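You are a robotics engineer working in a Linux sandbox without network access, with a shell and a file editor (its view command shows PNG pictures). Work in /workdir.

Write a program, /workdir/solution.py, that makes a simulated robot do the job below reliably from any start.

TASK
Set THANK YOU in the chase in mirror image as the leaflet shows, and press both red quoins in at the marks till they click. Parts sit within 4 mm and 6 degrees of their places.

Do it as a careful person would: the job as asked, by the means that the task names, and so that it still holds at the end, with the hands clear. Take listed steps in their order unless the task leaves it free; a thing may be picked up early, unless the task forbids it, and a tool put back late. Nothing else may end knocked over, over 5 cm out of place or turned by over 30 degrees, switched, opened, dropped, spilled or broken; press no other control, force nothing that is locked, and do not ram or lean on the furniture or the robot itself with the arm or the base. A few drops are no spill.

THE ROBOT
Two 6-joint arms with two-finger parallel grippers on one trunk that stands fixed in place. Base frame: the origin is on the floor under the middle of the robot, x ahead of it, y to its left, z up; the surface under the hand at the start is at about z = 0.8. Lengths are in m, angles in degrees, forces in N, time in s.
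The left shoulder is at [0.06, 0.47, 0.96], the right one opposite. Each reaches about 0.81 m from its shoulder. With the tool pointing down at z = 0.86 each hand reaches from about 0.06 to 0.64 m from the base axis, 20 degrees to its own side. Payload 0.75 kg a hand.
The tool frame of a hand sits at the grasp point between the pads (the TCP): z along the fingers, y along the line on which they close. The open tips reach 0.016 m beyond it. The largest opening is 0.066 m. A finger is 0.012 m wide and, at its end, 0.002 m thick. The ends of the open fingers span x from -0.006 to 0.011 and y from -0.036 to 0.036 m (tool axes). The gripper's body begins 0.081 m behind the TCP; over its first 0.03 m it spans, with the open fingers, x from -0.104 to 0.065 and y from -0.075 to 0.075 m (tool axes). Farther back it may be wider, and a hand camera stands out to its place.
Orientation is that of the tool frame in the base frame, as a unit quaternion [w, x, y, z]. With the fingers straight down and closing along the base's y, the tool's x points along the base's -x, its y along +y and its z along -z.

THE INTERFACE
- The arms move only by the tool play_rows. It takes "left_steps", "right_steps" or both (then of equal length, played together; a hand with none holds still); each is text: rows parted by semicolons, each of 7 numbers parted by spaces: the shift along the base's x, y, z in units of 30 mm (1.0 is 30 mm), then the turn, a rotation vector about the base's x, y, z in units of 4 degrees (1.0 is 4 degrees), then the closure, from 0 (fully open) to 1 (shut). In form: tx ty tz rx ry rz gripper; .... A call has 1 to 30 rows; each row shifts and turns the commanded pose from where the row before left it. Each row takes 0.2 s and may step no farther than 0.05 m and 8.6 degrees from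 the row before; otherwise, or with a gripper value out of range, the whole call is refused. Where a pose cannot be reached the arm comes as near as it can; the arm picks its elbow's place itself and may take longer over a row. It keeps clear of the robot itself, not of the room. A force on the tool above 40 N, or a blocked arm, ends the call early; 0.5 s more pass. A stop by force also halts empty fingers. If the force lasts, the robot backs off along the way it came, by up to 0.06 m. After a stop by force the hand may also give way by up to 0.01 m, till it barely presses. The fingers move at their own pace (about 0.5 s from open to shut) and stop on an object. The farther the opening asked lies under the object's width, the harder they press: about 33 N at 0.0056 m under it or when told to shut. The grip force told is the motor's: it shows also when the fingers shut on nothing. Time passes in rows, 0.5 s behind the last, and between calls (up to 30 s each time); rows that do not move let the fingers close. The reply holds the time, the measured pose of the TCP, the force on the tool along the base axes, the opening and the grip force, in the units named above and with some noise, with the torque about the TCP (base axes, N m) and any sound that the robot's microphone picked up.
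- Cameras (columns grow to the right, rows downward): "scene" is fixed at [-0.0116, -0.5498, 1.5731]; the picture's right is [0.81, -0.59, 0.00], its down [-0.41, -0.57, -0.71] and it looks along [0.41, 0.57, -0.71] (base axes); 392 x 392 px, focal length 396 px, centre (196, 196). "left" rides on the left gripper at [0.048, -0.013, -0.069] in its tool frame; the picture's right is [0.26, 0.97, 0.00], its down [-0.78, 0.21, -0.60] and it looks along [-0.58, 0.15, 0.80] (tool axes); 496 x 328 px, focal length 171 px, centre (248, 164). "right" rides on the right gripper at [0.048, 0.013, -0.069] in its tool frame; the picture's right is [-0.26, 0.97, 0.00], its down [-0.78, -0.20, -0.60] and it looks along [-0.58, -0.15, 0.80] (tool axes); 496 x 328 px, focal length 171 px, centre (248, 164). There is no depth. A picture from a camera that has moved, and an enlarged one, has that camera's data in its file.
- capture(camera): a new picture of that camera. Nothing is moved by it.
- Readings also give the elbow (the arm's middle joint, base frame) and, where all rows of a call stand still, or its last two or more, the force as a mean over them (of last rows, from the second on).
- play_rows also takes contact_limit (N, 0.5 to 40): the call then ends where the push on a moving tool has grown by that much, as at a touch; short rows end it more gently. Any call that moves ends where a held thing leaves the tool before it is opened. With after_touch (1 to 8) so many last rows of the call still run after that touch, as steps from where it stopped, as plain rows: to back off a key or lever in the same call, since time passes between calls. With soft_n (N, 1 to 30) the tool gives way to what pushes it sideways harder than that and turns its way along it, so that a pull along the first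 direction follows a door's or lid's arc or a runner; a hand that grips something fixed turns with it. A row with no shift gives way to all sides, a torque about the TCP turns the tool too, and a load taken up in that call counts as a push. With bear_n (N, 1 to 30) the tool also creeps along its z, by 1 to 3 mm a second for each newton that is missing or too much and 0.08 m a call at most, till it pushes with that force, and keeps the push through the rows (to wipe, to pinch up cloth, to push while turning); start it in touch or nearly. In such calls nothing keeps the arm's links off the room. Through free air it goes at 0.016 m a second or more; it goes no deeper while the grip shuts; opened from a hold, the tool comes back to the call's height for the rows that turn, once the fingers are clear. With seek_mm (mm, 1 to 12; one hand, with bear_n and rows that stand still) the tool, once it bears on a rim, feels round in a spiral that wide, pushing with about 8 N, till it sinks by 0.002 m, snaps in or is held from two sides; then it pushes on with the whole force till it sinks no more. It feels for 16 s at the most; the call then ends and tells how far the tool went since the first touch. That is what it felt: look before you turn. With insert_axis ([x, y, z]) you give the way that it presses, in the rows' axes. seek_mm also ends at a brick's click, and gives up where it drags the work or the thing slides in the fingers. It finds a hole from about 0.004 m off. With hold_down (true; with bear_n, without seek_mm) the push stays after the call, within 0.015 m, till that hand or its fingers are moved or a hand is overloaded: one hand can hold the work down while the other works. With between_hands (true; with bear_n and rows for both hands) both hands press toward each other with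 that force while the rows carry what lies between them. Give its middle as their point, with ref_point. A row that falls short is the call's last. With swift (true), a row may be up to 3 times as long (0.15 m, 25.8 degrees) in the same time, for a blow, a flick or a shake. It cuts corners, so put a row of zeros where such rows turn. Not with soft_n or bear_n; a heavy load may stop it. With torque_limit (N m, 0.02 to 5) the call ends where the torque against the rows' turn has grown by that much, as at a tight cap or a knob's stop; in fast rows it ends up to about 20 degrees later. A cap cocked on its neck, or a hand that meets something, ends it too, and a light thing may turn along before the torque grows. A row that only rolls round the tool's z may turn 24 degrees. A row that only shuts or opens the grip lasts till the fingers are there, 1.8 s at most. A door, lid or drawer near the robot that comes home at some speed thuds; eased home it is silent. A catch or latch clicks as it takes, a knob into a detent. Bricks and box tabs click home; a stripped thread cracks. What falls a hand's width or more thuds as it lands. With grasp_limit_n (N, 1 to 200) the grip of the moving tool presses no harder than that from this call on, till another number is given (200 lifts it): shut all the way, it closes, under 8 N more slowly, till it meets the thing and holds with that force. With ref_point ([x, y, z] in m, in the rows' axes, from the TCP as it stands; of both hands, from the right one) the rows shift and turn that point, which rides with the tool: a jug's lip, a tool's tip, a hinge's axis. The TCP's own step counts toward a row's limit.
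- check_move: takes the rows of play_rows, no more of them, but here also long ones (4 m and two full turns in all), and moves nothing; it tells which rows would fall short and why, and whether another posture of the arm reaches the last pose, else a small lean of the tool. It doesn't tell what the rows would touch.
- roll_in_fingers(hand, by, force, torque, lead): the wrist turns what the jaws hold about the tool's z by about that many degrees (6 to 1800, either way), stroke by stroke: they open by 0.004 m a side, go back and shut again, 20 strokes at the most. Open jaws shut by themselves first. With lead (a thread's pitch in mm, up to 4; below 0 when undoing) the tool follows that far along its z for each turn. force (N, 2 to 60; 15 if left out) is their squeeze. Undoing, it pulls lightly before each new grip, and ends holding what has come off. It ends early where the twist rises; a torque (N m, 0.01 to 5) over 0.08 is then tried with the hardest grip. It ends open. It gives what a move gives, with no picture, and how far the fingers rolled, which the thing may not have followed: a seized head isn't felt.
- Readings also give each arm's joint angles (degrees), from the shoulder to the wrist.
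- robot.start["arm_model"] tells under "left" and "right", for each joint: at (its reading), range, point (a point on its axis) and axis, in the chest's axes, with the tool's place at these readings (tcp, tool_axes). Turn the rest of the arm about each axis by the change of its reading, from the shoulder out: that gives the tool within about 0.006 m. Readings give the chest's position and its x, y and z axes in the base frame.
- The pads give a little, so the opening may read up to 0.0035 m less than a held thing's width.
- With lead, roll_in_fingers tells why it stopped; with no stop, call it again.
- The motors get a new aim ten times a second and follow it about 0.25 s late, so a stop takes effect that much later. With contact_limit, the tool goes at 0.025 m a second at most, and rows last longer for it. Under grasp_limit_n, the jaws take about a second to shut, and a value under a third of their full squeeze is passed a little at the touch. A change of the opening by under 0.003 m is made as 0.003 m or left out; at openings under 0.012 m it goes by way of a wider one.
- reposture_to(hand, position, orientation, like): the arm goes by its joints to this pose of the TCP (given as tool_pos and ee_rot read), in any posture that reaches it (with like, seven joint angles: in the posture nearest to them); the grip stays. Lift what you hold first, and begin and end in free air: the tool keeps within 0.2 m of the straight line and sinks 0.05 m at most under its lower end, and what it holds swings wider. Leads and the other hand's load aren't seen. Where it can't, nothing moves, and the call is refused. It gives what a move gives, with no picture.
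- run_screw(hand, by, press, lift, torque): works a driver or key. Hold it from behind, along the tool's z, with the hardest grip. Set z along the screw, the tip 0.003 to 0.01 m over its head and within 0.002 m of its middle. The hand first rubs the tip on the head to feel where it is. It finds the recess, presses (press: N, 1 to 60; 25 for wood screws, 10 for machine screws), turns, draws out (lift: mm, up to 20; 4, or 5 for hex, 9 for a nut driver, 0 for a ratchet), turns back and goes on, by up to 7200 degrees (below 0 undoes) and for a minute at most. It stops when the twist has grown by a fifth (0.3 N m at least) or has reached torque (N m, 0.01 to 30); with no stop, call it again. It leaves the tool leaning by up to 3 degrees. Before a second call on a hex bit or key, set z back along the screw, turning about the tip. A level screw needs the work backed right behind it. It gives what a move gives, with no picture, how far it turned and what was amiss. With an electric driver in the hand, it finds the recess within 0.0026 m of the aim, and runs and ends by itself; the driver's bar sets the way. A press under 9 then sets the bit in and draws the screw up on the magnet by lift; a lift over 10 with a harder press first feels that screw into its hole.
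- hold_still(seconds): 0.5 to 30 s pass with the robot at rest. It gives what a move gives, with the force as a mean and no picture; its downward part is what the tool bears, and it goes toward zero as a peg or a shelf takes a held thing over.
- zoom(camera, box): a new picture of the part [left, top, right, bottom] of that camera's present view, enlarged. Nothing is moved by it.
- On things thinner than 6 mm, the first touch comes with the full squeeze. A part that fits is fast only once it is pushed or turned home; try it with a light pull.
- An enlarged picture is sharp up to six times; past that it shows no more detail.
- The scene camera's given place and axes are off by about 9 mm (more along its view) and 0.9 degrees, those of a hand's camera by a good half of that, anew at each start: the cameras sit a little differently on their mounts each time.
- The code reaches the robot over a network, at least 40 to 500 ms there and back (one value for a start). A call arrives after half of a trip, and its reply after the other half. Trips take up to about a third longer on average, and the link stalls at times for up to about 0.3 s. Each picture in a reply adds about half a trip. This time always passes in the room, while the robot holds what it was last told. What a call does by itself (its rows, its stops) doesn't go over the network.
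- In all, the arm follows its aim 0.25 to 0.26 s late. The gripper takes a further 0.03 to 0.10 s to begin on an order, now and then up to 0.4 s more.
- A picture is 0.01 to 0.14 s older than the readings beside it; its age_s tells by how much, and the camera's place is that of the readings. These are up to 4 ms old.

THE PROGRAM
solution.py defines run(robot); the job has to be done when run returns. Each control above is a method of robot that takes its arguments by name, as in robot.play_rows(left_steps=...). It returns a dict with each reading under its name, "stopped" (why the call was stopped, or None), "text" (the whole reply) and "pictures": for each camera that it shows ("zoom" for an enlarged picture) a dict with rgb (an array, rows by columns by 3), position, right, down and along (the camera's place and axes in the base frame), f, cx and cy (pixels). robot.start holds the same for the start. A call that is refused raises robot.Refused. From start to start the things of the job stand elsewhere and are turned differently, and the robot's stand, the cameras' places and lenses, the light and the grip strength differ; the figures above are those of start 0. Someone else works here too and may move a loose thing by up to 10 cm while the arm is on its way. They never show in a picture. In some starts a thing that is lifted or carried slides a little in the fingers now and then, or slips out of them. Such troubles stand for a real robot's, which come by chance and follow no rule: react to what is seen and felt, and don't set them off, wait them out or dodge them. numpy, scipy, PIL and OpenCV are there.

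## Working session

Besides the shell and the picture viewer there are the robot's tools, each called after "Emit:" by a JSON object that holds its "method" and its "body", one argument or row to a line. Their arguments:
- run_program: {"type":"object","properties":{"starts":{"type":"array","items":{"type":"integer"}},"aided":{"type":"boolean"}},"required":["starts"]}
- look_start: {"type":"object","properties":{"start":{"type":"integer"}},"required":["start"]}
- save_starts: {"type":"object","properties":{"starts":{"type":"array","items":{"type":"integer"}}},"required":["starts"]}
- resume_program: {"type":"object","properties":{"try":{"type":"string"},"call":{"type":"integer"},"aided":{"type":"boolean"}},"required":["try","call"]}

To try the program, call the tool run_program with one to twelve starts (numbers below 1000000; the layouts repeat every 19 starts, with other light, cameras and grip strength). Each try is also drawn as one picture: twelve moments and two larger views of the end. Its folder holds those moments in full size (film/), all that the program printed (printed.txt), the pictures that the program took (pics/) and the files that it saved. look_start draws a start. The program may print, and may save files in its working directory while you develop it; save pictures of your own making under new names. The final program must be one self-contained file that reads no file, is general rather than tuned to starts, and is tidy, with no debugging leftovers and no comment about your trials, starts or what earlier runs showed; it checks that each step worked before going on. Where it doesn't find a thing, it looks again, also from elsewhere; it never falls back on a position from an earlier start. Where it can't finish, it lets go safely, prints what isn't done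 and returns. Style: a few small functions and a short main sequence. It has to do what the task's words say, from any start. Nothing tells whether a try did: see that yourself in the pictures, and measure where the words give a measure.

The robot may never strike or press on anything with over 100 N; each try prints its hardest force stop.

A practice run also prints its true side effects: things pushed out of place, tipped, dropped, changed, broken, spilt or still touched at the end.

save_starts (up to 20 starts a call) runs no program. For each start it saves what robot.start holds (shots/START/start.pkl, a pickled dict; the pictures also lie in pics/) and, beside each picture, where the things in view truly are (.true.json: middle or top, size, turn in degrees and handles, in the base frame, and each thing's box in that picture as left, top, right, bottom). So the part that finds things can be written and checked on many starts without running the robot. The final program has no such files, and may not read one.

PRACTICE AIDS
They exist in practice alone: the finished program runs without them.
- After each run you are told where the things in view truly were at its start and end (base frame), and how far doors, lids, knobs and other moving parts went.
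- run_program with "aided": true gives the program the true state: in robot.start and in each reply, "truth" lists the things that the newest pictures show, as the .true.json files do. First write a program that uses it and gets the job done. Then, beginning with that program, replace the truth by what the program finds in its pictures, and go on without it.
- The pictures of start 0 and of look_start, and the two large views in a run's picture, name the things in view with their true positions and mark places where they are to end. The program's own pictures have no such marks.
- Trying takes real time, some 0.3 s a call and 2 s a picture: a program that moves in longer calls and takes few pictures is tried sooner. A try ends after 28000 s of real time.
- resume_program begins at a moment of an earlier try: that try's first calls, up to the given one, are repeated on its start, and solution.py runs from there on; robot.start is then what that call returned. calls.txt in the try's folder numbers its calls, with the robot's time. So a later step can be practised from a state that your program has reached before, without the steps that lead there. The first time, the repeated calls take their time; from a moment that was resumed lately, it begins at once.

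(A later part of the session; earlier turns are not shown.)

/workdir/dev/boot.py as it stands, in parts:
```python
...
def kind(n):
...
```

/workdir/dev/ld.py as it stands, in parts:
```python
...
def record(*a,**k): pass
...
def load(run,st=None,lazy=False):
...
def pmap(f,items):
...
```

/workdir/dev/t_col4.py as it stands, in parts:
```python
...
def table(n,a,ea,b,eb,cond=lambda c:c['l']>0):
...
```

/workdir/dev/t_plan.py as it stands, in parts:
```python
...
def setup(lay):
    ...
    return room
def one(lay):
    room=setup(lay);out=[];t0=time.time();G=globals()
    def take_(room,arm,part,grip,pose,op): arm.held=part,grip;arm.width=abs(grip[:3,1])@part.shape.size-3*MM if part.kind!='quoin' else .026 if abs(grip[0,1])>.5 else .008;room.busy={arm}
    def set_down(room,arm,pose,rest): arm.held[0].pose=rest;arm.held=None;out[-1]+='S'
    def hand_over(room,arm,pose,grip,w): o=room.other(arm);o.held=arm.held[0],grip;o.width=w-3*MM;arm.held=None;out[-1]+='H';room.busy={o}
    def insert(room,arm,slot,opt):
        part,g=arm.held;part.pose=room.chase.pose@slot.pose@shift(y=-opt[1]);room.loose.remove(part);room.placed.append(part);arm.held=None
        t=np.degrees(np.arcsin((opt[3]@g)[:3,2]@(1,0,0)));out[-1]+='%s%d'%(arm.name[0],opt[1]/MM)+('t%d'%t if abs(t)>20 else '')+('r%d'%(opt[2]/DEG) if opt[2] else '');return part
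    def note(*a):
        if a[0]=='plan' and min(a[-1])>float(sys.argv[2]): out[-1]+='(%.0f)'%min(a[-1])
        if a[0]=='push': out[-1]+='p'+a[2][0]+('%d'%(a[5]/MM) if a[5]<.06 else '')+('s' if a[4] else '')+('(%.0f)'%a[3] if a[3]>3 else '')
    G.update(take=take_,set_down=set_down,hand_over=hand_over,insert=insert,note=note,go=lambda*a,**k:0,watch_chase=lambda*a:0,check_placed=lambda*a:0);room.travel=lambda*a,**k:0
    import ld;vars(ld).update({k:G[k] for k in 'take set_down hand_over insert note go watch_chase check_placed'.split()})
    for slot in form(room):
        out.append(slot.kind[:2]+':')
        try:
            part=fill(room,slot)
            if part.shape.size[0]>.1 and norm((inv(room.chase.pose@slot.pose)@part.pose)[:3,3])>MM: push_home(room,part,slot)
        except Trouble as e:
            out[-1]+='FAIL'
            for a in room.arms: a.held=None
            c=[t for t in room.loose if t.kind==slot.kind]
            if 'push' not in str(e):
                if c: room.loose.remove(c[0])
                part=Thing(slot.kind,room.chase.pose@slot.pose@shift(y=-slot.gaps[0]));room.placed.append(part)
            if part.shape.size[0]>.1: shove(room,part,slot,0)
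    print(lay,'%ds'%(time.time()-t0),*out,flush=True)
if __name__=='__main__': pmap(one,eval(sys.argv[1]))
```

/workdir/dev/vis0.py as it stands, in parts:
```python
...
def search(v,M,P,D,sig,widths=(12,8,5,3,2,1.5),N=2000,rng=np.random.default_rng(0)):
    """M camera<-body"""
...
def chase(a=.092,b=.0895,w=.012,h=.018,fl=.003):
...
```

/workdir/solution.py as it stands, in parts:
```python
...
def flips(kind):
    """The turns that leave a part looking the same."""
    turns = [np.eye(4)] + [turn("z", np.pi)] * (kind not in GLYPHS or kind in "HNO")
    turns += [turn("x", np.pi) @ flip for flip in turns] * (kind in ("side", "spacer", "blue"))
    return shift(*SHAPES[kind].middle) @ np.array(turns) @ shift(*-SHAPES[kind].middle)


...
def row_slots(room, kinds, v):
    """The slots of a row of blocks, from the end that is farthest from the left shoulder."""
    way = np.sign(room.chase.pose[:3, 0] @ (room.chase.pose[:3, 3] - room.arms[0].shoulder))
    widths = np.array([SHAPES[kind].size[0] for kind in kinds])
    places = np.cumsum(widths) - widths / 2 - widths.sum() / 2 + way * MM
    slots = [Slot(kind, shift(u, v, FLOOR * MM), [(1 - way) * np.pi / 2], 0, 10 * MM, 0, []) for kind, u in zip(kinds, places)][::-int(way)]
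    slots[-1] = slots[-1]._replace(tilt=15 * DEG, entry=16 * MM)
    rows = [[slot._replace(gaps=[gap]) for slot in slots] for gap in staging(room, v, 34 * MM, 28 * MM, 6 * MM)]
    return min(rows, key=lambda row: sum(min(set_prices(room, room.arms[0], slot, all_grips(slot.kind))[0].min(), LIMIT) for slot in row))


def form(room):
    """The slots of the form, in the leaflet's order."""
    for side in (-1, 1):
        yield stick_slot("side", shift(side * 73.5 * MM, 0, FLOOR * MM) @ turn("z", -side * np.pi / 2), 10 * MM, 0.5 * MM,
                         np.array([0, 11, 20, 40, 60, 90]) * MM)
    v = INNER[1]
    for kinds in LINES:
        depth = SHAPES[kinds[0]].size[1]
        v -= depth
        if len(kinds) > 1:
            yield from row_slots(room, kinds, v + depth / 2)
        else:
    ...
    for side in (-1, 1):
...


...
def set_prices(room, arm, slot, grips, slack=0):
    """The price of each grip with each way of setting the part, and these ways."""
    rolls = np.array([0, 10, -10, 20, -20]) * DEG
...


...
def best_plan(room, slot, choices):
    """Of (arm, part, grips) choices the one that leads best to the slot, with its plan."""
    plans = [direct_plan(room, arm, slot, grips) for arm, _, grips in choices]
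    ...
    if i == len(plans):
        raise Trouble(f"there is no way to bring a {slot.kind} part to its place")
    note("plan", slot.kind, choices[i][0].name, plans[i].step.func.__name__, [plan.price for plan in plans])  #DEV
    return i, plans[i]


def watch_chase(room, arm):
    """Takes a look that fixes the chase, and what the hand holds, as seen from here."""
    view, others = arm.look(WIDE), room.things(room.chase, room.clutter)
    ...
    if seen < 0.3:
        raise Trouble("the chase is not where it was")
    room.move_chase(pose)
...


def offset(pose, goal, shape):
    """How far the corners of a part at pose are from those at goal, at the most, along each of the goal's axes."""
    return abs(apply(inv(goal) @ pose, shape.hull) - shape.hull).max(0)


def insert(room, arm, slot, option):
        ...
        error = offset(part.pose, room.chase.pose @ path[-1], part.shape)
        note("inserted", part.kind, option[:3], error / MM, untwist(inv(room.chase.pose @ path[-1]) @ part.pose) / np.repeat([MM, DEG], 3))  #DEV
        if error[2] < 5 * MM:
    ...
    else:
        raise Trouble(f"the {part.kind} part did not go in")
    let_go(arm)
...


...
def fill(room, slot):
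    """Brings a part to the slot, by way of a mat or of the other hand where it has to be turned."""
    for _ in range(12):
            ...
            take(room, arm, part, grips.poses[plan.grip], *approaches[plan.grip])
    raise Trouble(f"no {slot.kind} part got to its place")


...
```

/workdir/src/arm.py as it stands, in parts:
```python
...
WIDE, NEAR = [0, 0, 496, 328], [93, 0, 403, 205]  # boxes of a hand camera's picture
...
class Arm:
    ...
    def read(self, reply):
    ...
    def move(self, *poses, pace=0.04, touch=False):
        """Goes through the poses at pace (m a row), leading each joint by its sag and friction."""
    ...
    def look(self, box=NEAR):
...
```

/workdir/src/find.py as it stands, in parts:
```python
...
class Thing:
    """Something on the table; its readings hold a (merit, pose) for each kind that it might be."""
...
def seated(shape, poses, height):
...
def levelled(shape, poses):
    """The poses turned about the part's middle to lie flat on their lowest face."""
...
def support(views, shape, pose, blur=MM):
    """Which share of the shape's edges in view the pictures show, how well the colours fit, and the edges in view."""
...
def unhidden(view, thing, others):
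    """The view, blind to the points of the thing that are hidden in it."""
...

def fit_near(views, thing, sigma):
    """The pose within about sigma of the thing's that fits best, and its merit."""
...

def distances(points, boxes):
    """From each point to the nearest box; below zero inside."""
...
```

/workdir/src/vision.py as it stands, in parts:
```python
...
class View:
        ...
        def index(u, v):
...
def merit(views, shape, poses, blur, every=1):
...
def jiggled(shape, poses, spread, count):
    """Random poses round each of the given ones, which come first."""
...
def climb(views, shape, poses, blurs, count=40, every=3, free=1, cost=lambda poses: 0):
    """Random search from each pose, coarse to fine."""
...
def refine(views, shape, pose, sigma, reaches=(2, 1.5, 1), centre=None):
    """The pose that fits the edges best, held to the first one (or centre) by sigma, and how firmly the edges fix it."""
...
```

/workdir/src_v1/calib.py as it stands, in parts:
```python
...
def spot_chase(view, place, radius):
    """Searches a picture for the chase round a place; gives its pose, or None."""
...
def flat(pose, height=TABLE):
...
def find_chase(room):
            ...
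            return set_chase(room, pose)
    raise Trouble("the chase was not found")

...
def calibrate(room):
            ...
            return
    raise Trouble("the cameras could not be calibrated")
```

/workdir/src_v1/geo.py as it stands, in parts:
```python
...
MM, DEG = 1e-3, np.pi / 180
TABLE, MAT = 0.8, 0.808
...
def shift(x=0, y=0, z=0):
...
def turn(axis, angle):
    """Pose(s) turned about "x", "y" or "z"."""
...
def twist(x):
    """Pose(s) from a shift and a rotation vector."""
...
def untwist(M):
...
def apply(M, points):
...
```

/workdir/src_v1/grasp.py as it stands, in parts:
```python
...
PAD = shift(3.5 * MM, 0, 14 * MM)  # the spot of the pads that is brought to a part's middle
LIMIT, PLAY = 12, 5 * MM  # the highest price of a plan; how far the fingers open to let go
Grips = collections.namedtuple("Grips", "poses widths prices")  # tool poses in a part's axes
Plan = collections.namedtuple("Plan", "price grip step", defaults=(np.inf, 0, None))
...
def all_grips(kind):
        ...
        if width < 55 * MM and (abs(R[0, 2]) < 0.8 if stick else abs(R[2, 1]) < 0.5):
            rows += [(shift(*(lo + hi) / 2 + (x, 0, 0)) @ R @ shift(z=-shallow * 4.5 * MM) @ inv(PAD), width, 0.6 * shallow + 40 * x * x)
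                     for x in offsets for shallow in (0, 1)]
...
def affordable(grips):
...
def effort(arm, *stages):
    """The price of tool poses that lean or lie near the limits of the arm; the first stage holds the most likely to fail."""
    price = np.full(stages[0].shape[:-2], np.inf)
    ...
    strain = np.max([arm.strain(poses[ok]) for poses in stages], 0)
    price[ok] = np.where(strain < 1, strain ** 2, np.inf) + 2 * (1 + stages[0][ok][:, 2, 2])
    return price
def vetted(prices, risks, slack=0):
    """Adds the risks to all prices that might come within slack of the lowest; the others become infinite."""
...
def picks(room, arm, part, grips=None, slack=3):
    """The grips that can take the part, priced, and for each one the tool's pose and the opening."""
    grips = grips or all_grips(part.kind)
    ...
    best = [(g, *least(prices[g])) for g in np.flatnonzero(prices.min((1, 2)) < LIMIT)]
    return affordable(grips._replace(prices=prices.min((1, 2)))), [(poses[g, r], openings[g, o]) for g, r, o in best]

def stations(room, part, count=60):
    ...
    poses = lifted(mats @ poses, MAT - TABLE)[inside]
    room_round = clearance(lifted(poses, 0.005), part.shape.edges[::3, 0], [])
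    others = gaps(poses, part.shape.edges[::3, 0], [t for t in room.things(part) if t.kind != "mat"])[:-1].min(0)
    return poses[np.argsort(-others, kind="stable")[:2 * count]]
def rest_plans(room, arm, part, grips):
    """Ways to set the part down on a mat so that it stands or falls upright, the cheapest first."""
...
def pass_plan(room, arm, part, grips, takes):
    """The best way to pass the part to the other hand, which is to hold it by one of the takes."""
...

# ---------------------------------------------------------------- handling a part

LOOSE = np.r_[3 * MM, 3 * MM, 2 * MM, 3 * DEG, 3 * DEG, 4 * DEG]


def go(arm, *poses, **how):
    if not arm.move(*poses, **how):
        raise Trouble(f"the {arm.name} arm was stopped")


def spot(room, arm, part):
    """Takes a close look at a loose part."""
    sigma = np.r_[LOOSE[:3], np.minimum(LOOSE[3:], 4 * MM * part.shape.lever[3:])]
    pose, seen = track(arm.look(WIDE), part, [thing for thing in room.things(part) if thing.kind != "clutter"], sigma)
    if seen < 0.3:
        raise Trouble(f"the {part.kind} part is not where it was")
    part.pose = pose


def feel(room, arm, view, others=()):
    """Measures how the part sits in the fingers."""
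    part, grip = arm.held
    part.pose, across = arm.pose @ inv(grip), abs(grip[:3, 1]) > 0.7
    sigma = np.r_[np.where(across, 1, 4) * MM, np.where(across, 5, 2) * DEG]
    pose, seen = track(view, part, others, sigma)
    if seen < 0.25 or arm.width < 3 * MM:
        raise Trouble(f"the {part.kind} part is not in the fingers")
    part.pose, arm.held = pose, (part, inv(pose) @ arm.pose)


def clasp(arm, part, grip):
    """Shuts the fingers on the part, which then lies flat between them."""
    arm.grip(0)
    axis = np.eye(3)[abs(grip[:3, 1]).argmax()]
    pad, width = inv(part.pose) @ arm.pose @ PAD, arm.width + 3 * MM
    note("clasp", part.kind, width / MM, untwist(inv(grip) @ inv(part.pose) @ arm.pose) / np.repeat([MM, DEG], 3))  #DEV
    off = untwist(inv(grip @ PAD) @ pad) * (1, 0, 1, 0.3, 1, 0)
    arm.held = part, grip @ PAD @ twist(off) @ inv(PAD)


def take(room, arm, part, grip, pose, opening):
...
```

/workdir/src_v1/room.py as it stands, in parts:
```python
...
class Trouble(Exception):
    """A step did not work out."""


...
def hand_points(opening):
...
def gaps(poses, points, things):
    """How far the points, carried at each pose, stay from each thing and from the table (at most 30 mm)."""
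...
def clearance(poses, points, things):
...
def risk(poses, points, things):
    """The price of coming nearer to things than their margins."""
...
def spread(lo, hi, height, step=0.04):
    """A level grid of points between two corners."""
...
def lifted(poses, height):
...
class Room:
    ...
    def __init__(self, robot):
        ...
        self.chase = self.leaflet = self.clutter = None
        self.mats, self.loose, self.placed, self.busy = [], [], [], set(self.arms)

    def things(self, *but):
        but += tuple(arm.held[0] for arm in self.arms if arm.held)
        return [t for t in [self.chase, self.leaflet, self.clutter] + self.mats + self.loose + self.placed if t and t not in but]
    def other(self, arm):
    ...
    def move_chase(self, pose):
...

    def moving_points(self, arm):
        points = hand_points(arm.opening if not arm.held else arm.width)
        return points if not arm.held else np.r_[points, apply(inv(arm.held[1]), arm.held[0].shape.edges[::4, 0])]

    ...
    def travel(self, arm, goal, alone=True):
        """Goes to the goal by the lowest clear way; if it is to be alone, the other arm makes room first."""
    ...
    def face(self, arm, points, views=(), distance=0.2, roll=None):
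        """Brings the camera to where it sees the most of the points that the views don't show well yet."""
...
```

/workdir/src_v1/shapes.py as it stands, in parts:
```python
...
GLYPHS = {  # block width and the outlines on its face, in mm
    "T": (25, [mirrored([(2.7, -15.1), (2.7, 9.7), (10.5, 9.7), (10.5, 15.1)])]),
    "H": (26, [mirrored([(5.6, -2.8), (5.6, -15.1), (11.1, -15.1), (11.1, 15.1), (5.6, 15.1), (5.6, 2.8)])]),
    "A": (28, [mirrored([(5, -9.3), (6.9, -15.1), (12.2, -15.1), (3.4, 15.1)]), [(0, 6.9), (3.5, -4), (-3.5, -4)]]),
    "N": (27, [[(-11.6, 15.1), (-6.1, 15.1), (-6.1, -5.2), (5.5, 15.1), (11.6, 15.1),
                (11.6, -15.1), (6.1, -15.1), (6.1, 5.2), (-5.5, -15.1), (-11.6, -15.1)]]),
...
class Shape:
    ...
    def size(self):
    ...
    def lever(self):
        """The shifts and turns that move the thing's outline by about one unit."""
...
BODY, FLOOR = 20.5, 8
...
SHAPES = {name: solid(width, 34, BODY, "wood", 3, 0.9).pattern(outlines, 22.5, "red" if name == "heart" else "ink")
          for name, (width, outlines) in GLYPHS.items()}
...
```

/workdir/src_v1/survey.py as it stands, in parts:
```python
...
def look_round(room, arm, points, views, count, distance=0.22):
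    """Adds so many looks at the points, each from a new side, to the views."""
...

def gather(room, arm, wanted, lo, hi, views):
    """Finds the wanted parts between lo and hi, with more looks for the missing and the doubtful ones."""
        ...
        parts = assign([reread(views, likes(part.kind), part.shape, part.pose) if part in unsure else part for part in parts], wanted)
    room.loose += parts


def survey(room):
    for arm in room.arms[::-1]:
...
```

```bash
cd /workdir && python3 - <<'E'
def sub(f,a,b,n=1):
    s=open(f).read();assert s.count(a)>=1,(f,a);open(f,'w').write(s.replace(a,b) if n==0 else s.replace(a,b,n))
f='src/find.py'
s=open(f).read()
a=s.index('def fit_near(');b=s.index('def distances(')
s=s[:a]+'''def fit_near(views, thing, others, sigma):
    """The pose within about sigma of the thing's that fits best, with its merit and support."""
    def cost(poses):
        return ((untwist(inv(thing.pose) @ poses) / sigma) ** 2).sum(1)

    views, shape = [unhidden(view, thing, others) for view in views], thing.shape
    poses = jiggled(shape, thing.pose[None], sigma, 600)[0]
    poses = poses[np.argsort(cost(poses) - merit(views, shape, poses, 2 * MM, 2))[:5]]
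    poses = np.r_[thing.pose[None], climb(views, shape, poses, (2, 1.4, 1), 30, 2, np.minimum(sigma / shape.lever / (3 * MM), 1), cost)[0]]
    poses = np.array([refine(views, shape, pose, sigma, centre=thing.pose)[0] for pose in poses])
    merits = merit(views, shape, poses, 0.7 * MM) - cost(poses)
    return poses[merits.argmax()], merits.max(), support(views, shape, poses[merits.argmax()])[0]


def track(views, thing, others, sigma, mishaps=(), toll=15):
    """Follows a thing from its known pose. Gives the new pose, its support, and whether it has
    jumped: by far more than sigma, or by one of the mishaps (moves in its own axes)."""
    guesses = [(np.eye(4), sigma), (np.eye(4), 5 * sigma)] + [(mishap, 2 * sigma) for mishap in mishaps]
    fits = [fit_near(views, Thing(thing.kind, thing.pose @ move), others, spread) for move, spread in guesses]
    best = np.argmax([merit - toll * (i > 0) for i, (_, merit, _) in enumerate(fits)])
    note("track", thing.kind, (untwist(inv(thing.pose) @ fits[best][0]) / np.repeat([MM, DEG], 3)).round(1), fits[best][2], "gain", np.round([fit[1] - fits[0][1] for fit in fits[1:]]), f"JUMP{best}" * int(best > 0))  #DEV
    record("track", kind=thing.kind, before=thing.pose, pose=fits[best][0], fits=fits, sigma=sigma, cameras=[view.camera for view in views], others=[(t.kind, t.pose) for t in others], support=[fits[best][2]])  #DEV
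    return fits[best][0], fits[best][2], best > 0


'''+s[b:]
open(f,'w').write(s)

f='src/room.py'
sub(f,"self.mats, self.loose, self.placed, self.busy = [], [], [], set(self.arms)","self.mats, self.loose, self.placed, self.lost, self.busy = [], [], [], [], set(self.arms)")
sub(f,"but += tuple(arm.held[0] for arm in self.arms if arm.held)","but += tuple(arm.held.part for arm in self.arms if arm.held)")
sub(f,"apply(inv(arm.held[1]), arm.held[0].shape.edges[::4, 0])","apply(inv(arm.held.grip), arm.held.part.shape.edges[::4, 0])")
sub(f,'''    def moving_points(''','''    def lose(self, part):
        self.loose, self.placed = ([thing for thing in things if thing is not part] for things in (self.loose, self.placed))
        self.lost.append(part)

    def moving_points(''')

f='src/survey.py'
sub(f,'''    room.loose += parts

''','''    for part in parts:
        bed(room, part)
    room.loose += parts
    return parts

''')
sub(f,'''def gather(room''','''def bed(room, part):
    """Lays a part that seems to lie nearly flat exactly on the mat, the chase or the table."""
    pose = levelled(part.shape, part.pose[None])[0]
    raised = any(distances(apply(inv(thing.pose), part.middle[None]) * (1, 1, 0), thing.shape.boxes) < MM for thing in room.mats + [room.chase])
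    pose = seated(part.shape, pose, MAT if raised else TABLE)
    rises = (apply(part.pose, part.shape.hull) - apply(pose, part.shape.hull))[:, 2]
    if np.ptp(rises) < 3.5 * MM and abs(rises.mean()) < 4 * MM:
        part.pose = pose


def gather(room''')
sub(f,'''def survey(room):''','''def search(room, part):
    """Looks for a lost part round the place where it was last seen, then farther off."""
    place = part.middle[:2]
    for radius in (0.11, 0.2, 0.3):
        arm = min(room.arms, key=lambda arm: norm(arm.shoulder[:2] - place))
        lo, hi, views = np.maximum(place - radius, (0.15, -0.7)), np.minimum(place + radius, (0.72, 0.7)), []
        look_round(room, arm, spread(lo, hi, 0.82), views, 5, 0.2)
        if gather(room, arm, [part.kind], lo, hi, views):
            return room.lost.remove(part)
    raise Failure(f"a {part.kind} part is lost")


def follow_chase(room, arm):
    """Finds the chase anew after it has been moved."""
    views, place = [], room.chase.pose[:3, 3]
    for _ in range(6):
        room.face(arm, spread(place[:2] - 0.14, place[:2] + 0.14, TABLE), views, 0.28)
        views.append(arm.look(WIDE))
        pose = spot_chase(views[-1], place, 0.13)
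        if pose is not None:
            return room.move_chase(flat(pose))
    raise Failure("the chase is lost")


def survey(room):''')
sub('src/room.py','''    """A step did not work out."""
''','''    """A step did not work out, but may be tried again."""


class Failure(Exception):
    """The job can't be finished."""
''')
sub('src/calib.py','raise Trouble("the chase was not found")','raise Failure("the chase was not found")')
sub('src/calib.py','raise Trouble("the cameras','raise Failure("the cameras')

f='src/grasp.py'
s=open(f).read()
s=s[:s.index('# ---------------------------------------------------------------- handling a part')]+'''# ---------------------------------------------------------------- handling a part

Hold = collections.namedtuple("Hold", "part grip width first slop")  # first: the grip as it was taken; slop: how unsure that is


def go(arm, *poses, **how):
    if not arm.move(*poses, **how):
        raise Trouble(f"the {arm.name} arm was stopped")


def spot(room, arm, part, mishaps=()):
    """Takes a close look at a loose part; tells whether it was about where it was thought to be."""
    up = abs(part.pose[2, :3]) > 0.7
    sure = up if abs(part.pose[2, :3]).max() > 0.9999 else up & False
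    sigma = np.r_[np.where(up, 1.5, 2.5) * MM, np.minimum(np.where(sure.any() & ~up, 0.7, 3) * DEG, 3 * MM * part.shape.lever[3:])]
    pose, seen, jumped = track([arm.look(WIDE)], part, room.things(part, room.clutter), sigma, mishaps)
    if seen < (0.42 if jumped else 0.28):
        room.lose(part)
        raise Trouble(f"the {part.kind} part is not where it was")
    part.pose = pose
    return not jumped


def holding(arm):
    return abs(arm.width + GIVE - arm.held.width) < 2 * MM


def feel(room, arm, view, others=()):
    """Measures how the part sits in the fingers."""
    part, _, _, first, slop = arm.held
    if not holding(arm):
        raise Trouble(f"the {part.kind} part is not in the fingers")
    part.pose, across = arm.pose @ inv(first), abs(first[:3, 1]) > 0.7
    sigma = slop * np.r_[np.where(across, 0.3, 1) * MM, np.where(across, 1.25, 0.5) * DEG]
    swings = first @ PAD @ turn("y", np.array([-30, -15, 15, 30]) * DEG) @ inv(first @ PAD)
    part.pose, _, jumped = track([view], part, others, sigma, swings)
    grip = inv(part.pose) @ arm.pose
    arm.held = arm.held._replace(grip=grip, **dict(first=grip, slop=2) if jumped else {})


def clasp(arm, part, grip, width, slop):
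    """Shuts the fingers on the part, which then lies flat between them."""
    opening = arm.opening
    arm.grip(0)
    off = untwist(inv(grip @ PAD) @ inv(part.pose) @ arm.pose @ PAD)
    note("clasp", part.kind, (arm.width + GIVE) / MM, (off / np.repeat([MM, DEG], 3)).round(1))  #DEV
    grip = grip @ PAD @ twist(off * (1, 0, 1, 0.3, 1, 0)) @ inv(PAD)
    arm.held = Hold(part, grip, width, grip, slop)
    if not holding(arm):
        let_go(arm, opening - arm.width)
        raise Trouble(f"the fingers missed the {part.kind} part")


def take(room, arm, part, grip, width, pose, opening):
    offset, arm.opening = inv(part.pose) @ pose, opening
    room.travel(arm, pose @ shift(z=-0.045))
    if spot(room, arm, part):
        go(arm, part.pose @ offset @ shift(z=-0.012), part.pose @ offset, pace=0.012)
        clasp(arm, part, grip, width, 1)
        go(arm, lifted(arm.pose, 0.015), arm.raised(arm.pose, arm.pose[2, 3] + 0.05), pace=0.02, touch=True)
        feel(room, arm, arm.look(WIDE))


def let_go(arm, play=PLAY, back=0.045):
    arm.grip(arm.width + GIVE + play)
    arm.held = None
    go(arm, arm.pose @ shift(z=-0.02), arm.pose @ shift(z=-back), pace=0.015)


def topplings(shape, angles):
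    """The moves in which an upright part tips over one of its long lower edges."""
    return [shift(y=way * shape.size[1] / 2) @ turn("x", -way * angle * DEG) @ shift(y=-way * shape.size[1] / 2)
            for way in (-1, 1) for angle in angles]


def set_down(room, arm, pose, rest):
    part = arm.held.part
    room.travel(arm, lifted(pose @ arm.held.grip, 0.03))
    feel(room, arm, arm.look(WIDE))
    go(arm, lifted(pose @ arm.held.grip, 0.006), lifted(pose @ arm.held.grip, -2 * MM), pace=0.01, touch=True)
    let_go(arm, 3 * PLAY)
    part.pose = rest
    spot(room, arm, part, topplings(part.shape, [90]))
    bed(room, part)


def hand_over(room, arm, pose, grip, width):
    taker, part = room.other(arm), arm.held.part
    room.travel(arm, pose @ arm.held.grip)
    feel(room, arm, arm.look(WIDE))
    taker.opening = width + 0.03
    room.travel(taker, part.pose @ grip @ shift(z=-0.07), alone=False)
    go(taker, part.pose @ grip @ shift(z=-0.03))
    part.pose = track([taker.look(WIDE)], part, [Thing("hand", arm.pose)], np.r_[[3 * MM] * 3, [1.2 * DEG] * 3])[0]
    go(taker, part.pose @ grip @ shift(z=-0.01), part.pose @ grip, pace=0.012)
    clasp(taker, part, grip, width, 1.5)
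    let_go(arm, 0.03, 0.06)
'''
s=s.replace("LIMIT, PLAY = 12, 5 * MM  # the highest price of a plan; how far the fingers open to let go","LIMIT = 12  # the highest price of a plan\nPLAY, GIVE = 5 * MM, 1.5 * MM  # how far the fingers open to let go; how far the pads give")
s=s.replace("    room_round = clearance(lifted(poses, 0.005), part.shape.edges[::3, 0], [])\n","")
s=s.replace("+ 2 * (1 + stages[0][ok][:, 2, 2])","+ 2 * (1 + stages[0][ok][:, 2, 2]) + 3 * stages[0][ok][:, 2, 0].clip(None, 0) ** 2")
s=s.replace('"""The price of tool poses that lean or lie near the limits of the arm; the first stage holds the most likely to fail."""','"""The price of tool poses that lean, have the camera low or lie near the limits of the arm."""')
s=s.replace("0.6 * shallow + 40 * x * x","0.6 * shallow + 200 * x * x")
s=s.replace("return affordable(grips._replace(prices=prices.min((1, 2)))), [(poses[g, r], openings[g, o]) for g, r, o in best]","return affordable(grips._replace(prices=prices.min((1, 2)))), [(grips.poses[g], grips.widths[g], poses[g, r], openings[g, o]) for g, r, o in best]")
s=s.replace("and for each one the tool's pose and the opening.","and for each one what take needs.")
open(f,'w').write(s)
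E
cat > src/form.py <<'E'
from grasp import *  #DEVIMPORT


# ---------------------------------------------------------------- the form

LINES = [["border"], ["spacer"], [*"KNAHT"], ["spacer"], ["heart", *"UOY", "heart"], ["spacer"], ["border"], ["blue"]]
INNER = np.array([80, 77.5]) * MM  # half the chase's inside
# A part goes in short of its slot by one of the gaps (along the slot's y), leaning back by one of the rolls. The end toward
# one of the ways (angles from x) comes down first, by tilt, to the entry height. It is pressed on by play till it touches,
# and the part is levelled. With a slide, the part then pushes all before it home and is left that much short of the slot.
Slot = collections.namedtuple("Slot", "kind pose ways tilt entry play gaps rolls slide", defaults=([0, 10, -10, 20, -20], None))


def flips(kind):
    """The turns that leave a part looking the same."""
    turns = [np.eye(4)] + [turn("z", np.pi)] * (kind not in GLYPHS or kind in "HNO")
    turns += [turn("x", np.pi) @ flip for flip in turns] * (kind in ("side", "spacer", "blue"))
    return shift(*SHAPES[kind].middle) @ np.array(turns) @ shift(*-SHAPES[kind].middle)


def staging(room, v, depth, before, behind):
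    """How far short of v a line may be set down, so as to leave that much room before it and behind it."""
    rear = min([(inv(room.chase.pose) @ part.pose)[1, 3] - part.shape.size[1] / 2 for part in room.placed[2:]] + [INNER[1]])
    least, most = v + depth / 2 - rear + before * MM, v - depth / 2 + INNER[1] - behind * MM
    return np.arange(least, min(most, least + 0.04), 4 * MM) if least < most else [(least + most) / 2]


def row_slots(room, kinds, v):
    """The slots of a row of blocks, from the end that is farthest from the left shoulder."""
    way = np.sign(room.chase.pose[:3, 0] @ (room.chase.pose[:3, 3] - room.arms[0].shoulder))
    widths = np.array([SHAPES[kind].size[0] for kind in kinds])
    places = np.cumsum(widths) - widths / 2 - widths.sum() / 2 + way * MM
    slots = [Slot(kind, shift(u, v, FLOOR * MM), [(1 - way) * np.pi / 2], 0, 10 * MM, 0, []) for kind, u in zip(kinds, places)][::-int(way)]
    slots[-1] = slots[-1]._replace(tilt=15 * DEG, entry=16 * MM)
    rows = [[slot._replace(gaps=[gap]) for slot in slots] for gap in staging(room, v, 34 * MM, 13, 24)]
    return min(rows, key=lambda row: sum(min(set_prices(room, room.arms[0], slot, all_grips(slot.kind))[0].min(), LIMIT) for slot in row))


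def form(room):
    """The slots of the form, in the leaflet's order."""
    for side in (-1, 1):
        yield Slot("side", shift(side * 73.5 * MM, 0, FLOOR * MM) @ turn("z", -side * np.pi / 2), (0, np.pi), 6 * DEG, 3 * MM, MM / 2, [7 * MM], [0], -MM)
    v = INNER[1]
    for line, kinds in enumerate(LINES):
        depth = SHAPES[kinds[0]].size[1]
        v -= depth
        stick = Slot(kinds[0], shift(0, v + depth / 2, FLOOR * MM), (0, np.pi), 6 * DEG, 11 * MM, MM, [])
        if len(kinds) > 1:
            yield from row_slots(room, kinds, v + depth / 2)
        elif line < 2:
            yield stick._replace(gaps=staging(room, v + depth / 2, depth, *[(6, 94), (11, 72)][line]))
        else:
            yield stick._replace(gaps=staging(room, v + depth / 2, depth, 6, 7)[:2], rolls=[15], slide=1.5 * MM)
    for side in (-1, 1):
        yield Slot("quoin", shift(side * 34 * MM, (v - INNER[1]) / 2, FLOOR * MM), [np.pi / 2], 0, 12 * MM, 1.75 * MM, [0], [0])


def tuck(slot, way, gap, roll, flip):
    """The part's poses in the chase's axes: on its way in, and in the slide that may follow."""
    shape, facing = SHAPES[slot.kind], turn("z", way)
    half, entry, middle = abs(facing[:3, 0]) @ shape.size / 2, slot.entry / MM, -slot.play / MM
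    body = shift(-half) @ inv(facing) @ seated(shape, turn("x", roll * DEG) @ flip, 0)
    start = -7 if slot.kind == "quoin" else -3.5
    steps = [(start, gap, entry + 24, 1), (start, gap, entry, 1), (2.5, gap, entry, 1), (2.5, gap, entry / 2, 0.2), (middle / 2, gap, -3, 0)]
    if slot.slide is not None:
        steps += [(middle, gap, 1.5, 0), (middle, -3 * MM, 1.5, 0), (middle, slot.slide, 0.5, 0), (middle, slot.slide, -3, 0)]
    return np.array([slot.pose @ shift(y=-short) @ facing @ shift(half + slot.play + x * MM, 0, z * MM)
                     @ turn("y", share * slot.tilt) @ body for x, short, z, share in steps])


# ---------------------------------------------------------------- choosing a way to the slot

def set_prices(room, arm, slot, grips, slack=0):
    """The price of each grip with each way of setting the part, and these ways."""
    options = list(itertools.product(slot.ways, slot.gaps, slot.rolls, flips(slot.kind)))
    paths = room.chase.pose @ np.array([tuck(slot, *option) for option in options])
    above, entered, down, end = (lifted(paths[:, i], rise * MM) @ grips.poses[:, None] for i, rise in [(0, 0), (2, 0), (4, 3), (-1, 3)])
    prices = grips.prices[:, None] + effort(arm, end, down, entered, above) + [0.07 * abs(roll) * (slot.slide is None) + 12 * (gap - min(slot.gaps)) for _, gap, roll, _ in options]
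    things = [thing for thing in room.things() if thing not in room.loose or thing.kind != slot.kind]
    fixed = [thing for thing in things if thing not in room.placed[2:]]
    return vetted(prices, lambda g, o: 0.5 * risk(entered[g, o], hand_points(grips.widths[g]), things)
                  + risk(end[g, o], hand_points(grips.widths[g] + PLAY), things if slot.slide is None else fixed), slack), options


def direct_plan(room, arm, slot, grips):
    if not len(grips.poses):
        return Plan()
    prices, options = set_prices(room, arm, slot, grips)
    g, o = least(prices)
    return Plan(prices[g, o], g, functools.partial(insert, room, arm, slot, options[o]))


def resting_plan(room, arm, part, slot, grips):
    best = Plan()
    for plan, place in itertools.islice(rest_plans(room, arm, part, grips), 6):
        if plan.price + 2 < best.price - 1.5:
            pose, part.pose = part.pose, place
            onward = min(direct_plan(room, hand, slot, picks(room, hand, part, slack=1)[0]).price for hand in room.arms)
            best, part.pose = min(best, plan._replace(price=plan.price + min(onward, 6) + 2), key=lambda plan: plan.price), pose
    return best


def passing_plan(room, arm, part, slot, grips):
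    takes = all_grips(part.kind)
    takes = affordable(takes._replace(prices=set_prices(room, room.other(arm), slot, takes, 2)[0].min(1)))
    plan = pass_plan(room, arm, part, grips, takes) if len(takes.poses) else Plan()
    return plan._replace(price=plan.price + 2.5)


def best_plan(room, slot, choices):
    """Of (arm, part, grips) choices the one that leads best to the slot, with its plan."""
    plans = [direct_plan(room, arm, slot, grips) for arm, _, grips in choices]
    for i in np.argsort([grips.prices.min() for *_, grips in choices])[:3]:
        for planner in (resting_plan, passing_plan):
            arm, part, grips = choices[i]
            if min(plan.price for plan in plans) > grips.prices.min() + 4 and (planner is resting_plan or part.shape.size[0] > 0.1):
                plans[i] = min(plans[i], planner(room, arm, part, slot, grips), key=lambda plan: plan.price)
    i = np.argmin([plan.price for plan in plans] + [2 * LIMIT])
    if i == len(plans):
        raise Failure(f"there is no way to bring a {slot.kind} part to its place")
    note("plan", slot.kind, choices[i][0].name, plans[i].step.func.__name__, [plan.price for plan in plans])  #DEV
    return i, plans[i]


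# ---------------------------------------------------------------- setting a part

def watch_chase(room, arm):
    """Takes a look that fixes the chase, and what the hand holds, as seen from here."""
    view, others = arm.look(WIDE), room.things(room.chase, room.clutter)
    if arm.held:
        feel(room, arm, view, others + [room.chase])
        others.append(arm.held.part)
    pose, seen, jumped = track([view], Thing("chase", flat(room.chase.pose)), others, np.r_[3 * MM, 3 * MM, 2 * MM, 0.6 * DEG, 0.6 * DEG, 1.2 * DEG])
    if seen < 0.33 or jumped:
        go(arm, arm.raised(arm.pose, 0.89), pace=0.015)
        follow_chase(room, arm)
        raise Trouble("the chase is not where it was")
    room.move_chase(pose)
    return view


def offset(pose, goal, shape):
    """How far the corners of a part at pose are from those at goal, at the most, along each of the goal's axes."""
    return abs(apply(inv(goal) @ pose, shape.hull) - shape.hull).max(0)


def insert(room, arm, slot, option):
    part, path = arm.held.part, tuck(slot, *option)
    room.travel(arm, room.chase.pose @ path[0] @ arm.held.grip)
    watch_chase(room, arm)
    poses = room.chase.pose @ path @ arm.held.grip
    go(arm, poses[0] @ shift(z=0.006), *poses[1:5], pace=0.007, touch=True)
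    watch_chase(room, arm)
    rises = (apply(inv(room.chase.pose) @ part.pose, part.shape.hull) - apply(path[4], part.shape.hull))[:, 2] - 3 * MM
    note("inserted", part.kind, option[:3], "rise", rises.min() / MM, rises.max() / MM, (untwist(inv(room.chase.pose @ path[4]) @ part.pose) / np.repeat([MM, DEG], 3)).round(1))  #DEV
    if rises.max() > (6.5 if slot.kind in ("side", "quoin") else 8) * MM:
        go(arm, lifted(arm.pose, 0.02), poses[0], pace=0.012)
        raise Trouble(f"the {part.kind} part did not go in")
    if slot.slide is not None:
        go(arm, *room.chase.pose @ path[5:] @ arm.held.grip, pace=0.007, touch=True)
        note("slid", (untwist(inv(room.chase.pose @ path[-1] @ arm.held.grip) @ arm.pose) / np.repeat([MM, DEG], 3)).round(1))  #DEV
        pack(room)
    let_go(arm)
    part.pose = room.chase.pose @ slot.pose @ shift(y=-option[1] if slot.slide is None else -max(slot.slide, 0))
    part.home = slot.pose
    room.loose.remove(part)
    room.placed.append(part)
    inspect(room, arm, part)
    return part


def pack(room):
    """Notes that all parts in the chase have been pushed home."""
    for part in room.placed:
        part.pose = room.chase.pose @ part.home


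def overview(room, arm, points, count):
    """Looks at points in the chase from several sides, with cameras that agree on where the chase is."""
    views, places = [], []
    for _ in range(count):
        room.face(arm, points, views, 0.13)
        views.append(watch_chase(room, arm))
        places.append(room.chase.pose)
    for view, place in zip(views, places):
        view.camera = room.chase.pose @ inv(place) @ view.camera
    return views


def inspect(room, arm, part):
    """Checks that a part stands in the chase as it was meant to."""
    shape, half = part.shape, part.shape.size[0] / 2
    views = [watch_chase(room, arm)] if part.kind in GLYPHS else overview(room, arm, apply(part.pose, shape.hull), 2)
    lifts = [shift(way * half) @ turn("y", way * np.arctan(rise * MM / half / 2)) @ shift(-way * half) for way in (-1, 1) for rise in (10, 18)]
    sigma = np.r_[1.5 * MM, 2 * MM, 0.5 * MM, 1.2 * DEG, 0.4 * MM * shape.lever[4], 1.2 * MM * shape.lever[5]]
    pose, seen, jumped = track(views, part, room.things(part, room.clutter), sigma, lifts + topplings(shape, (20, 45, 90)))
    note("placed", part.kind, (untwist(inv(part.pose) @ pose) / np.repeat([MM, DEG], 3)).round(1), seen, "MISPLACED" * int(jumped))  #DEV
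    if not jumped:
        part.pose = pose


def advance(room, slot):
    """Does the next step that brings a part to the slot; gives the part once it is set."""
    while room.lost:
        search(room, room.lost[0])
    for arm in room.arms:
        if arm.held:
            part, grip, width = arm.held[:3]
            return best_plan(room, slot, [(arm, part, Grips(grip[None], np.array([width]), np.zeros(1)))])[1].step()
    choices = [(arm, part, *picks(room, arm, part)) for part in room.loose if part.kind == slot.kind for arm in room.arms]
    choices = [choice for choice in choices if choice[3]]
    i, plan = best_plan(room, slot, [choice[:3] for choice in choices])
    take(room, *choices[i][:2], *choices[i][3][plan.grip])


def recover(room):
    """Notes what has been dropped, and lifts the hands out of the work."""
    for arm in room.arms:
        if arm.held:
            arm.grip(0)
        if arm.held and not holding(arm):
            arm.held.part.pose = arm.pose @ inv(arm.held.grip)
            room.lose(arm.held.part)
            arm.held = None
            arm.grip(arm.width + 2 * PLAY)
        if arm.pose[2, 3] < 0.86:
            arm.move(arm.pose @ shift(z=-0.02), arm.raised(arm.pose @ shift(z=-0.02), 0.88), pace=0.015)


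def fill(room, slot):
    """Brings a part to the slot, by way of a mat or of the other hand where it has to be turned."""
    for _ in range(14):
        try:
            if advance(room, slot):
                return
        except Trouble as trouble:
            note("TROUBLE", trouble)  #DEV
            recover(room)
    raise Failure(f"no {slot.kind} part got to its place")
E
python3 - <<'E'
s=open('/workdir/dev/t_plan.py').read()
a=s.index('def one(lay)')
s=s[:a]+'''def one(lay):
    room=setup(lay);out=[];t0=time.time();G=globals()
    for t in room.loose: bed(room,t)
    def take_(room,arm,part,grip,w,pose,op): arm.held=Hold(part,grip,w,grip,1);arm.width=w-GIVE;room.busy={arm}
    def set_down(room,arm,pose,rest): arm.held[0].pose=rest;arm.held=None;out[-1]+='S'
    def hand_over(room,arm,pose,grip,w): o=room.other(arm);o.held=Hold(arm.held[0],grip,w,grip,1);o.width=w-GIVE;arm.held=None;out[-1]+='H';room.busy={o}
    def put(part,slot,gap):
        if slot.slide is not None: pack(room)
        part.home=slot.pose;part.pose=room.chase.pose@slot.pose@shift(y=-gap if slot.slide is None else -max(slot.slide,0)*2);room.placed.append(part)
    def insert(room,arm,slot,opt):
        part,g=arm.held[:2];room.loose.remove(part);put(part,slot,opt[1]);arm.held=None
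        t=np.degrees(np.arcsin((opt[3]@g)[:3,2]@(1,0,0)));x=(g@PAD)[0,3]/MM
        out[-1]+=arm.name[0]+('%d'%(opt[1]/MM) if slot.slide is None and opt[1] else '')+('t%d'%t if abs(t)>25 else '')+('x%d'%x if abs(x)>25 else '')+('r%d'%opt[2] if opt[2] and slot.slide is None else '');return part
    def note(*a):
        if a[0]=='plan' and min(a[-1])>float(sys.argv[2]): out[-1]+='(%.0f)'%min(a[-1])
    G.update(take=take_,set_down=set_down,hand_over=hand_over,insert=insert,note=note);room.travel=lambda*a,**k:0
    import ld;vars(ld).update({k:G[k] for k in 'take set_down hand_over insert note'.split()})
    for slot in form(room):
        out.append(slot.kind[:2]+':')
        try: fill(room,slot)
        except Failure as e:
            out[-1]+='FAIL'
            pickle.dump(([(t.kind,t.pose) for t in room.loose],[(t.kind,t.pose) for t in room.placed],tuple(slot)),open(f'tmp/fail{lay}_{len(room.placed)}.pkl','wb'))
            for a in room.arms: a.held=None
            c=[t for t in room.loose if t.kind==slot.kind]
            if c: room.loose.remove(c[0])
            put(Thing(slot.kind,np.eye(4)),slot,slot.gaps[0])
    print(lay,*out,flush=True)
if __name__=='__main__': pmap(one,eval(sys.argv[1]))
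'''
open('/workdir/dev/t_plan.py','w').write(s)
E
time python3 dev/t_plan.py "range(19)" 4
```

```text
1 si:(5)(4)Hlx40 si:rx40 bo:r42t-29r10 sp:r56r10 T:l70t29r10 H:l70r10 A:l70r10 N:l70r10 K:l70 sp:r he:l28t37 Y:(5)Sl28t29 O:l28 U:l28 he:l28 sp:r bo:r bl:r qu:l qu:l
0 si:l si:(5)rx-62 bo:r42x-33r20 sp:r56t-29x-33r10 T:l70 H:l70 A:l70 N:l70 K:l70 sp:rx-33 he:l20 Y:l20 O:l20 U:l20 he:l20t-29 sp:rx-33 bo:Hlx-33 bl:r qu:l qu:l
3 si:lx-61 si:r bo:r14t-29 sp:r32 T:l73 H:l73 A:l73 N:l73 K:l73 sp:rx-33 he:l27 Y:l27 O:l27 U:l27 he:l27 sp:r bo:r bl:r qu:l qu:l
2 si:(5)Hlx-40 si:rx40 bo:r22t-29x33 sp:r41x-33 T:l74 H:l74 A:l74 N:l74 K:l74 sp:r he:l27 Y:l27 O:l27t29 U:l27 he:l27 sp:rx33 bo:r bl:r qu:(7)Sl qu:(8)(6)Sl
5 si:lx-40 si:rx-61 bo:r42t-29x33 sp:r57r10 T:l70 H:l70 A:l70 N:l70 K:l70 sp:r he:l27 Y:l27 O:l27 U:Sl27 he:(6)(4)Sl27 sp:r bo:FAIL bl:rx-50 qu:l qu:l
4 si:(8)(8)S(8)(8)S(8)(8)S(8)(8)S(8)(8)S(8)(8)S(8)(8)SFAIL si:rx61 bo:r10t-29 sp:r29t-29x33 K:(5)l69t-37r10 N:l69t-29r10 A:l69t-29 H:l69t-29 T:l69t-29 sp:Hlx-33 he:l28t-37r10 U:(5)(4)Sl28t-37 O:l28t-29 Y:(5)Sl28 he:l28r20 sp:FAIL bo:(4)Hl bl:Hlx33 qu:FAIL qu:FAIL
6 si:lx61 si:(5)Hlx-40 bo:l14t-37x33 sp:l33t-29 K:l50 N:l50 A:l50t-37 H:l50 T:l50 sp:Slt-29 he:l19 U:l19t-37 O:l19 Y:l19 he:l19 sp:Hlt-37 bo:(5)lt-45 bl:(5)(5)Hlx33 qu:FAIL qu:FAIL
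7 si:(5)(5)Hlx-61 si:rx-61 bo:r42t-29x33r10 sp:r57x-33r10 T:l70t29r10 H:l70t29r10 A:l70r20 N:l70r10 K:l70r10 sp:(5)rx-34 he:l28t37 Y:l28t45 O:l28t29 U:l28 he:l28r10 sp:(5)rx33 bo:r bl:r qu:l qu:FAIL
9 si:(5)Hl si:r bo:r10 sp:r29 T:l73 H:l73 A:l73 N:l73t29 K:l73 sp:rx-50 he:l27 Y:l27 O:l27 U:l27 he:l27 sp:(5)Hl bo:r bl:r qu:l qu:(7)(6)Sl
8 si:(5)rx62 si:r bo:r10 sp:r29 K:l70t-29 N:l70 A:l70 H:l70 T:l70r10 sp:Hlx-50 he:l28r10 U:Sl28 O:l28 Y:l28 he:(12)(5)Sl28 sp:Hlx-33 bo:Hlx50 bl:Hl qu:l qu:l
10 si:(5)Hlx40 si:r bo:r22 sp:r40 T:l73 H:l73 A:l73 N:l73 K:l73 sp:r he:l27 Y:l27 O:l27 U:l27 he:l27 sp:r bo:r bl:r qu:l qu:l
12 si:(5)(5)Hlx-61 si:rx61 bo:r42x33r20 sp:r57t-29x-33r10 T:l70r20 H:l70t29r10 A:l70r10 N:l70r10 K:l70r20 sp:rx33 he:l28t37r10 Y:l28t45 O:l28t37 U:l28t29 he:l28t29 sp:r bo:r bl:r qu:l qu:(7)(4)Sl
11 si:(5)Hl si:(5)(5)Hlx61 bo:Hl10x-33 sp:r57t-29x33r20 T:l70 H:l70 A:l70r10 N:l70 K:l70 sp:rt-37x33 he:l27 Y:l27 O:l27 U:l27 he:l27 sp:Hlx33 bo:rt-29x33 bl:rx33 qu:l qu:FAIL
13 si:(5)(4)Hlx-40 si:rx-41 bo:r42t-29x-33r10 sp:r56t-29r10 T:l73r20 H:l73t29 A:l73t37 N:l73 K:l73r10 sp:rt-29 he:l27r20 Y:l27t29 O:l27 U:l27 he:l27r10 sp:rx33 bo:r bl:r qu:l qu:(9)(7)Sl
14 si:(5)(4)Hlx-40 si:rx-61 bo:r42t-29x33r10 sp:r56t-29r10 T:(5)Sl73t29 H:l73 A:l73t29 N:l73 K:l73 sp:rx33 he:l27t29 Y:FAIL O:l27 U:l27 he:l27 sp:r bo:Hlx-33 bl:r qu:(9)(4)Sl qu:FAIL
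15 si:(5)rx-62 si:r bo:r10 sp:r29 T:l73t29 H:l73 A:l73 N:l73 K:r73 sp:r he:l27t29 Y:l27t29 O:l27 U:l27 he:(12)(5)Sl27 sp:r bo:r bl:r qu:l qu:l
16 si:(5)Hl si:rx-40 bo:r42t-29x-33 sp:r57r10 T:l70 H:l70 A:(5)l70r10 N:l70 K:l70 sp:rx-33 he:l28 Y:l28 O:l28 U:l28 he:l28 sp:r bo:r bl:r qu:l qu:(4)Sl
18 si:rx40 si:r bo:r10 sp:r29 T:l70 H:l70 A:Sl70 N:l70 K:l70 sp:r he:l28 Y:l28 O:l28 U:l28 he:l28 sp:r bo:r bl:r qu:l qu:l
17 si:(6)(5)Hlx-61 si:(5)rx62 bo:(5)r42t-29x33r20 sp:r56x-33r20 T:l70t37r10 H:l70t37r10 A:Sl70t29r10 N:l70r10 K:(5)(5)Sl70r20 sp:rt-37 he:l28t37r10 Y:l28t29r10 O:l28t29 U:l28r10 he:l28r20 sp:rx-33 bo:Hlx33 bl:r qu:l qu:(6)(5)Sl
real	1m46.456s
user	3m25.859s
sys	0m2.921s
```

```bash
cd /workdir && cat > dev/t_fail.py <<'E'
from t_plan import *
for f in sorted(glob.glob('tmp/fail*_*.pkl')):
    lay=int(f[8:].split('_')[0]);room=setup(lay);lo,pl,slot=pickle.load(open(f,'rb'));slot=Slot(*slot)
    room.loose=[Thing(*t) for t in lo];room.placed=[Thing(*t) for t in pl]
    print(f,slot.kind,'chase',room.chase.pose[:2,3],'set',[round(set_prices(room,a,slot,all_grips(slot.kind))[0].min(),1) for a in room.arms])
    for p in room.loose:
        if p.kind==slot.kind:
            G=[picks(room,a,p)[0] for a in room.arms]
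            print('   ',p.middle*100,'up',p.pose[2,:3],'d',[round(norm((a.shoulder-p.middle)[:2]),2) for a in room.arms],'picks',[(len(g.prices),g.prices.min(initial=99).round(1)) for g in G],'near',[(t.kind,round(d/MM)) for t,d in zip(room.things(p),gaps(p.pose[None],p.shape.edges[:,0],room.things(p))[:,0]) if d<.025])
E
python3 dev/t_fail.py
```

```text
tmp/fail11_19.pkl quoin chase [ 0.49  0.12] set [np.float64(0.0), np.float64(1.1)]
    [ 63.24  27.58  81.53] up [ 0.00 -1.00 -0.00] d [np.float64(0.6), np.float64(0.94)] picks [(35, np.float64(0.2)), (0, np.float64(99.0))] near [('mat', 0)]
tmp/fail14_11.pkl Y chase [ 0.51  0.03] set [np.float64(0.3), np.float64(1.0)]
tmp/fail14_19.pkl quoin chase [ 0.51  0.03] set [np.float64(0.3), np.float64(0.3)]
    [ 65.19  22.82  81.20] up [-0.05  0.93 -0.36] d [np.float64(0.64), np.float64(0.92)] picks [(10, np.float64(0.6)), (0, np.float64(99.0))] near [('clutter', 15), ('mat', 1)]
tmp/fail4_0.pkl side chase [ 0.55  0.02] set [np.float64(inf), np.float64(inf)]
    [ 52.71 -31.49  81.70] up [ 0.00  0.00  1.00] d [np.float64(0.91), np.float64(0.49)] picks [(0, np.float64(99.0)), (310, np.float64(0.0))] near [('mat', 0), ('blue', 0), ('spacer', 0), ('border', 16)]
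    [ 58.74 -13.32  81.70] up [-0.00 -0.00  1.00] d [np.float64(0.8), np.float64(0.63)] picks [(0, np.float64(99.0)), (162, np.float64(0.2))] near [('mat', 0)]
tmp/fail4_15.pkl spacer chase [ 0.55  0.02] set [np.float64(0.2), np.float64(inf)]
tmp/fail4_18.pkl quoin chase [ 0.55  0.02] set [np.float64(1.0), np.float64(inf)]
    [ 64.85  47.22  81.40] up [ 0.29 -0.96 -0.03] d [np.float64(0.59), np.float64(1.11)] picks [(29, np.float64(0.5)), (0, np.float64(99.0))] near [('mat', 0)]
    [ 63.83  14.68  81.53] up [ 0.00 -1.00  0.00] d [np.float64(0.66), np.float64(0.85)] picks [(18, np.float64(1.2)), (0, np.float64(99.0))] near [('chase', 14), ('mat', 0)]
tmp/fail4_19.pkl quoin chase [ 0.55  0.02] set [np.float64(0.2), np.float64(66.5)]
    [ 63.83  14.68  81.53] up [ 0.00 -1.00  0.00] d [np.float64(0.66), np.float64(0.85)] picks [(17, np.float64(1.6)), (0, np.float64(99.0))] near [('chase', 14), ('mat', 0)]
tmp/fail5_16.pkl border chase [ 0.41  0.10] set [np.float64(0.1), np.float64(0.3)]
tmp/fail6_18.pkl quoin chase [ 0.47  0.17] set [np.float64(0.3), np.float64(inf)]
    [ 58.51  58.87  81.53] up [-0.00  1.00  0.00] d [np.float64(0.54), np.float64(1.18)] picks [(43, np.float64(0.0)), (0, np.float64(99.0))] near [('mat', 0)]
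    [ 58.59  37.17  81.45] up [-0.15  0.91 -0.39] d [np.float64(0.53), np.float64(0.99)] picks [(29, np.float64(0.1)), (0, np.float64(99.0))] near [('clutter', 21), ('mat', 0)]
tmp/fail6_19.pkl quoin chase [ 0.47  0.17] set [np.float64(0.1), np.float64(inf)]
    [ 58.59  37.17  81.45] up [-0.15  0.91 -0.39] d [np.float64(0.53), np.float64(0.99)] picks [(29, np.float64(0.1)), (0, np.float64(99.0))] near [('clutter', 21), ('mat', 0)]
tmp/fail7_19.pkl quoin chase [ 0.53  0.01] set [np.float64(0.7), np.float64(0.2)]
    [ 57.93  24.01  81.53] up [ 0.00  1.00  0.00] d [np.float64(0.57), np.float64(0.88)] picks [(43, np.float64(0.0)), (0, np.float64(99.0))] near [('mat', 0)]
```

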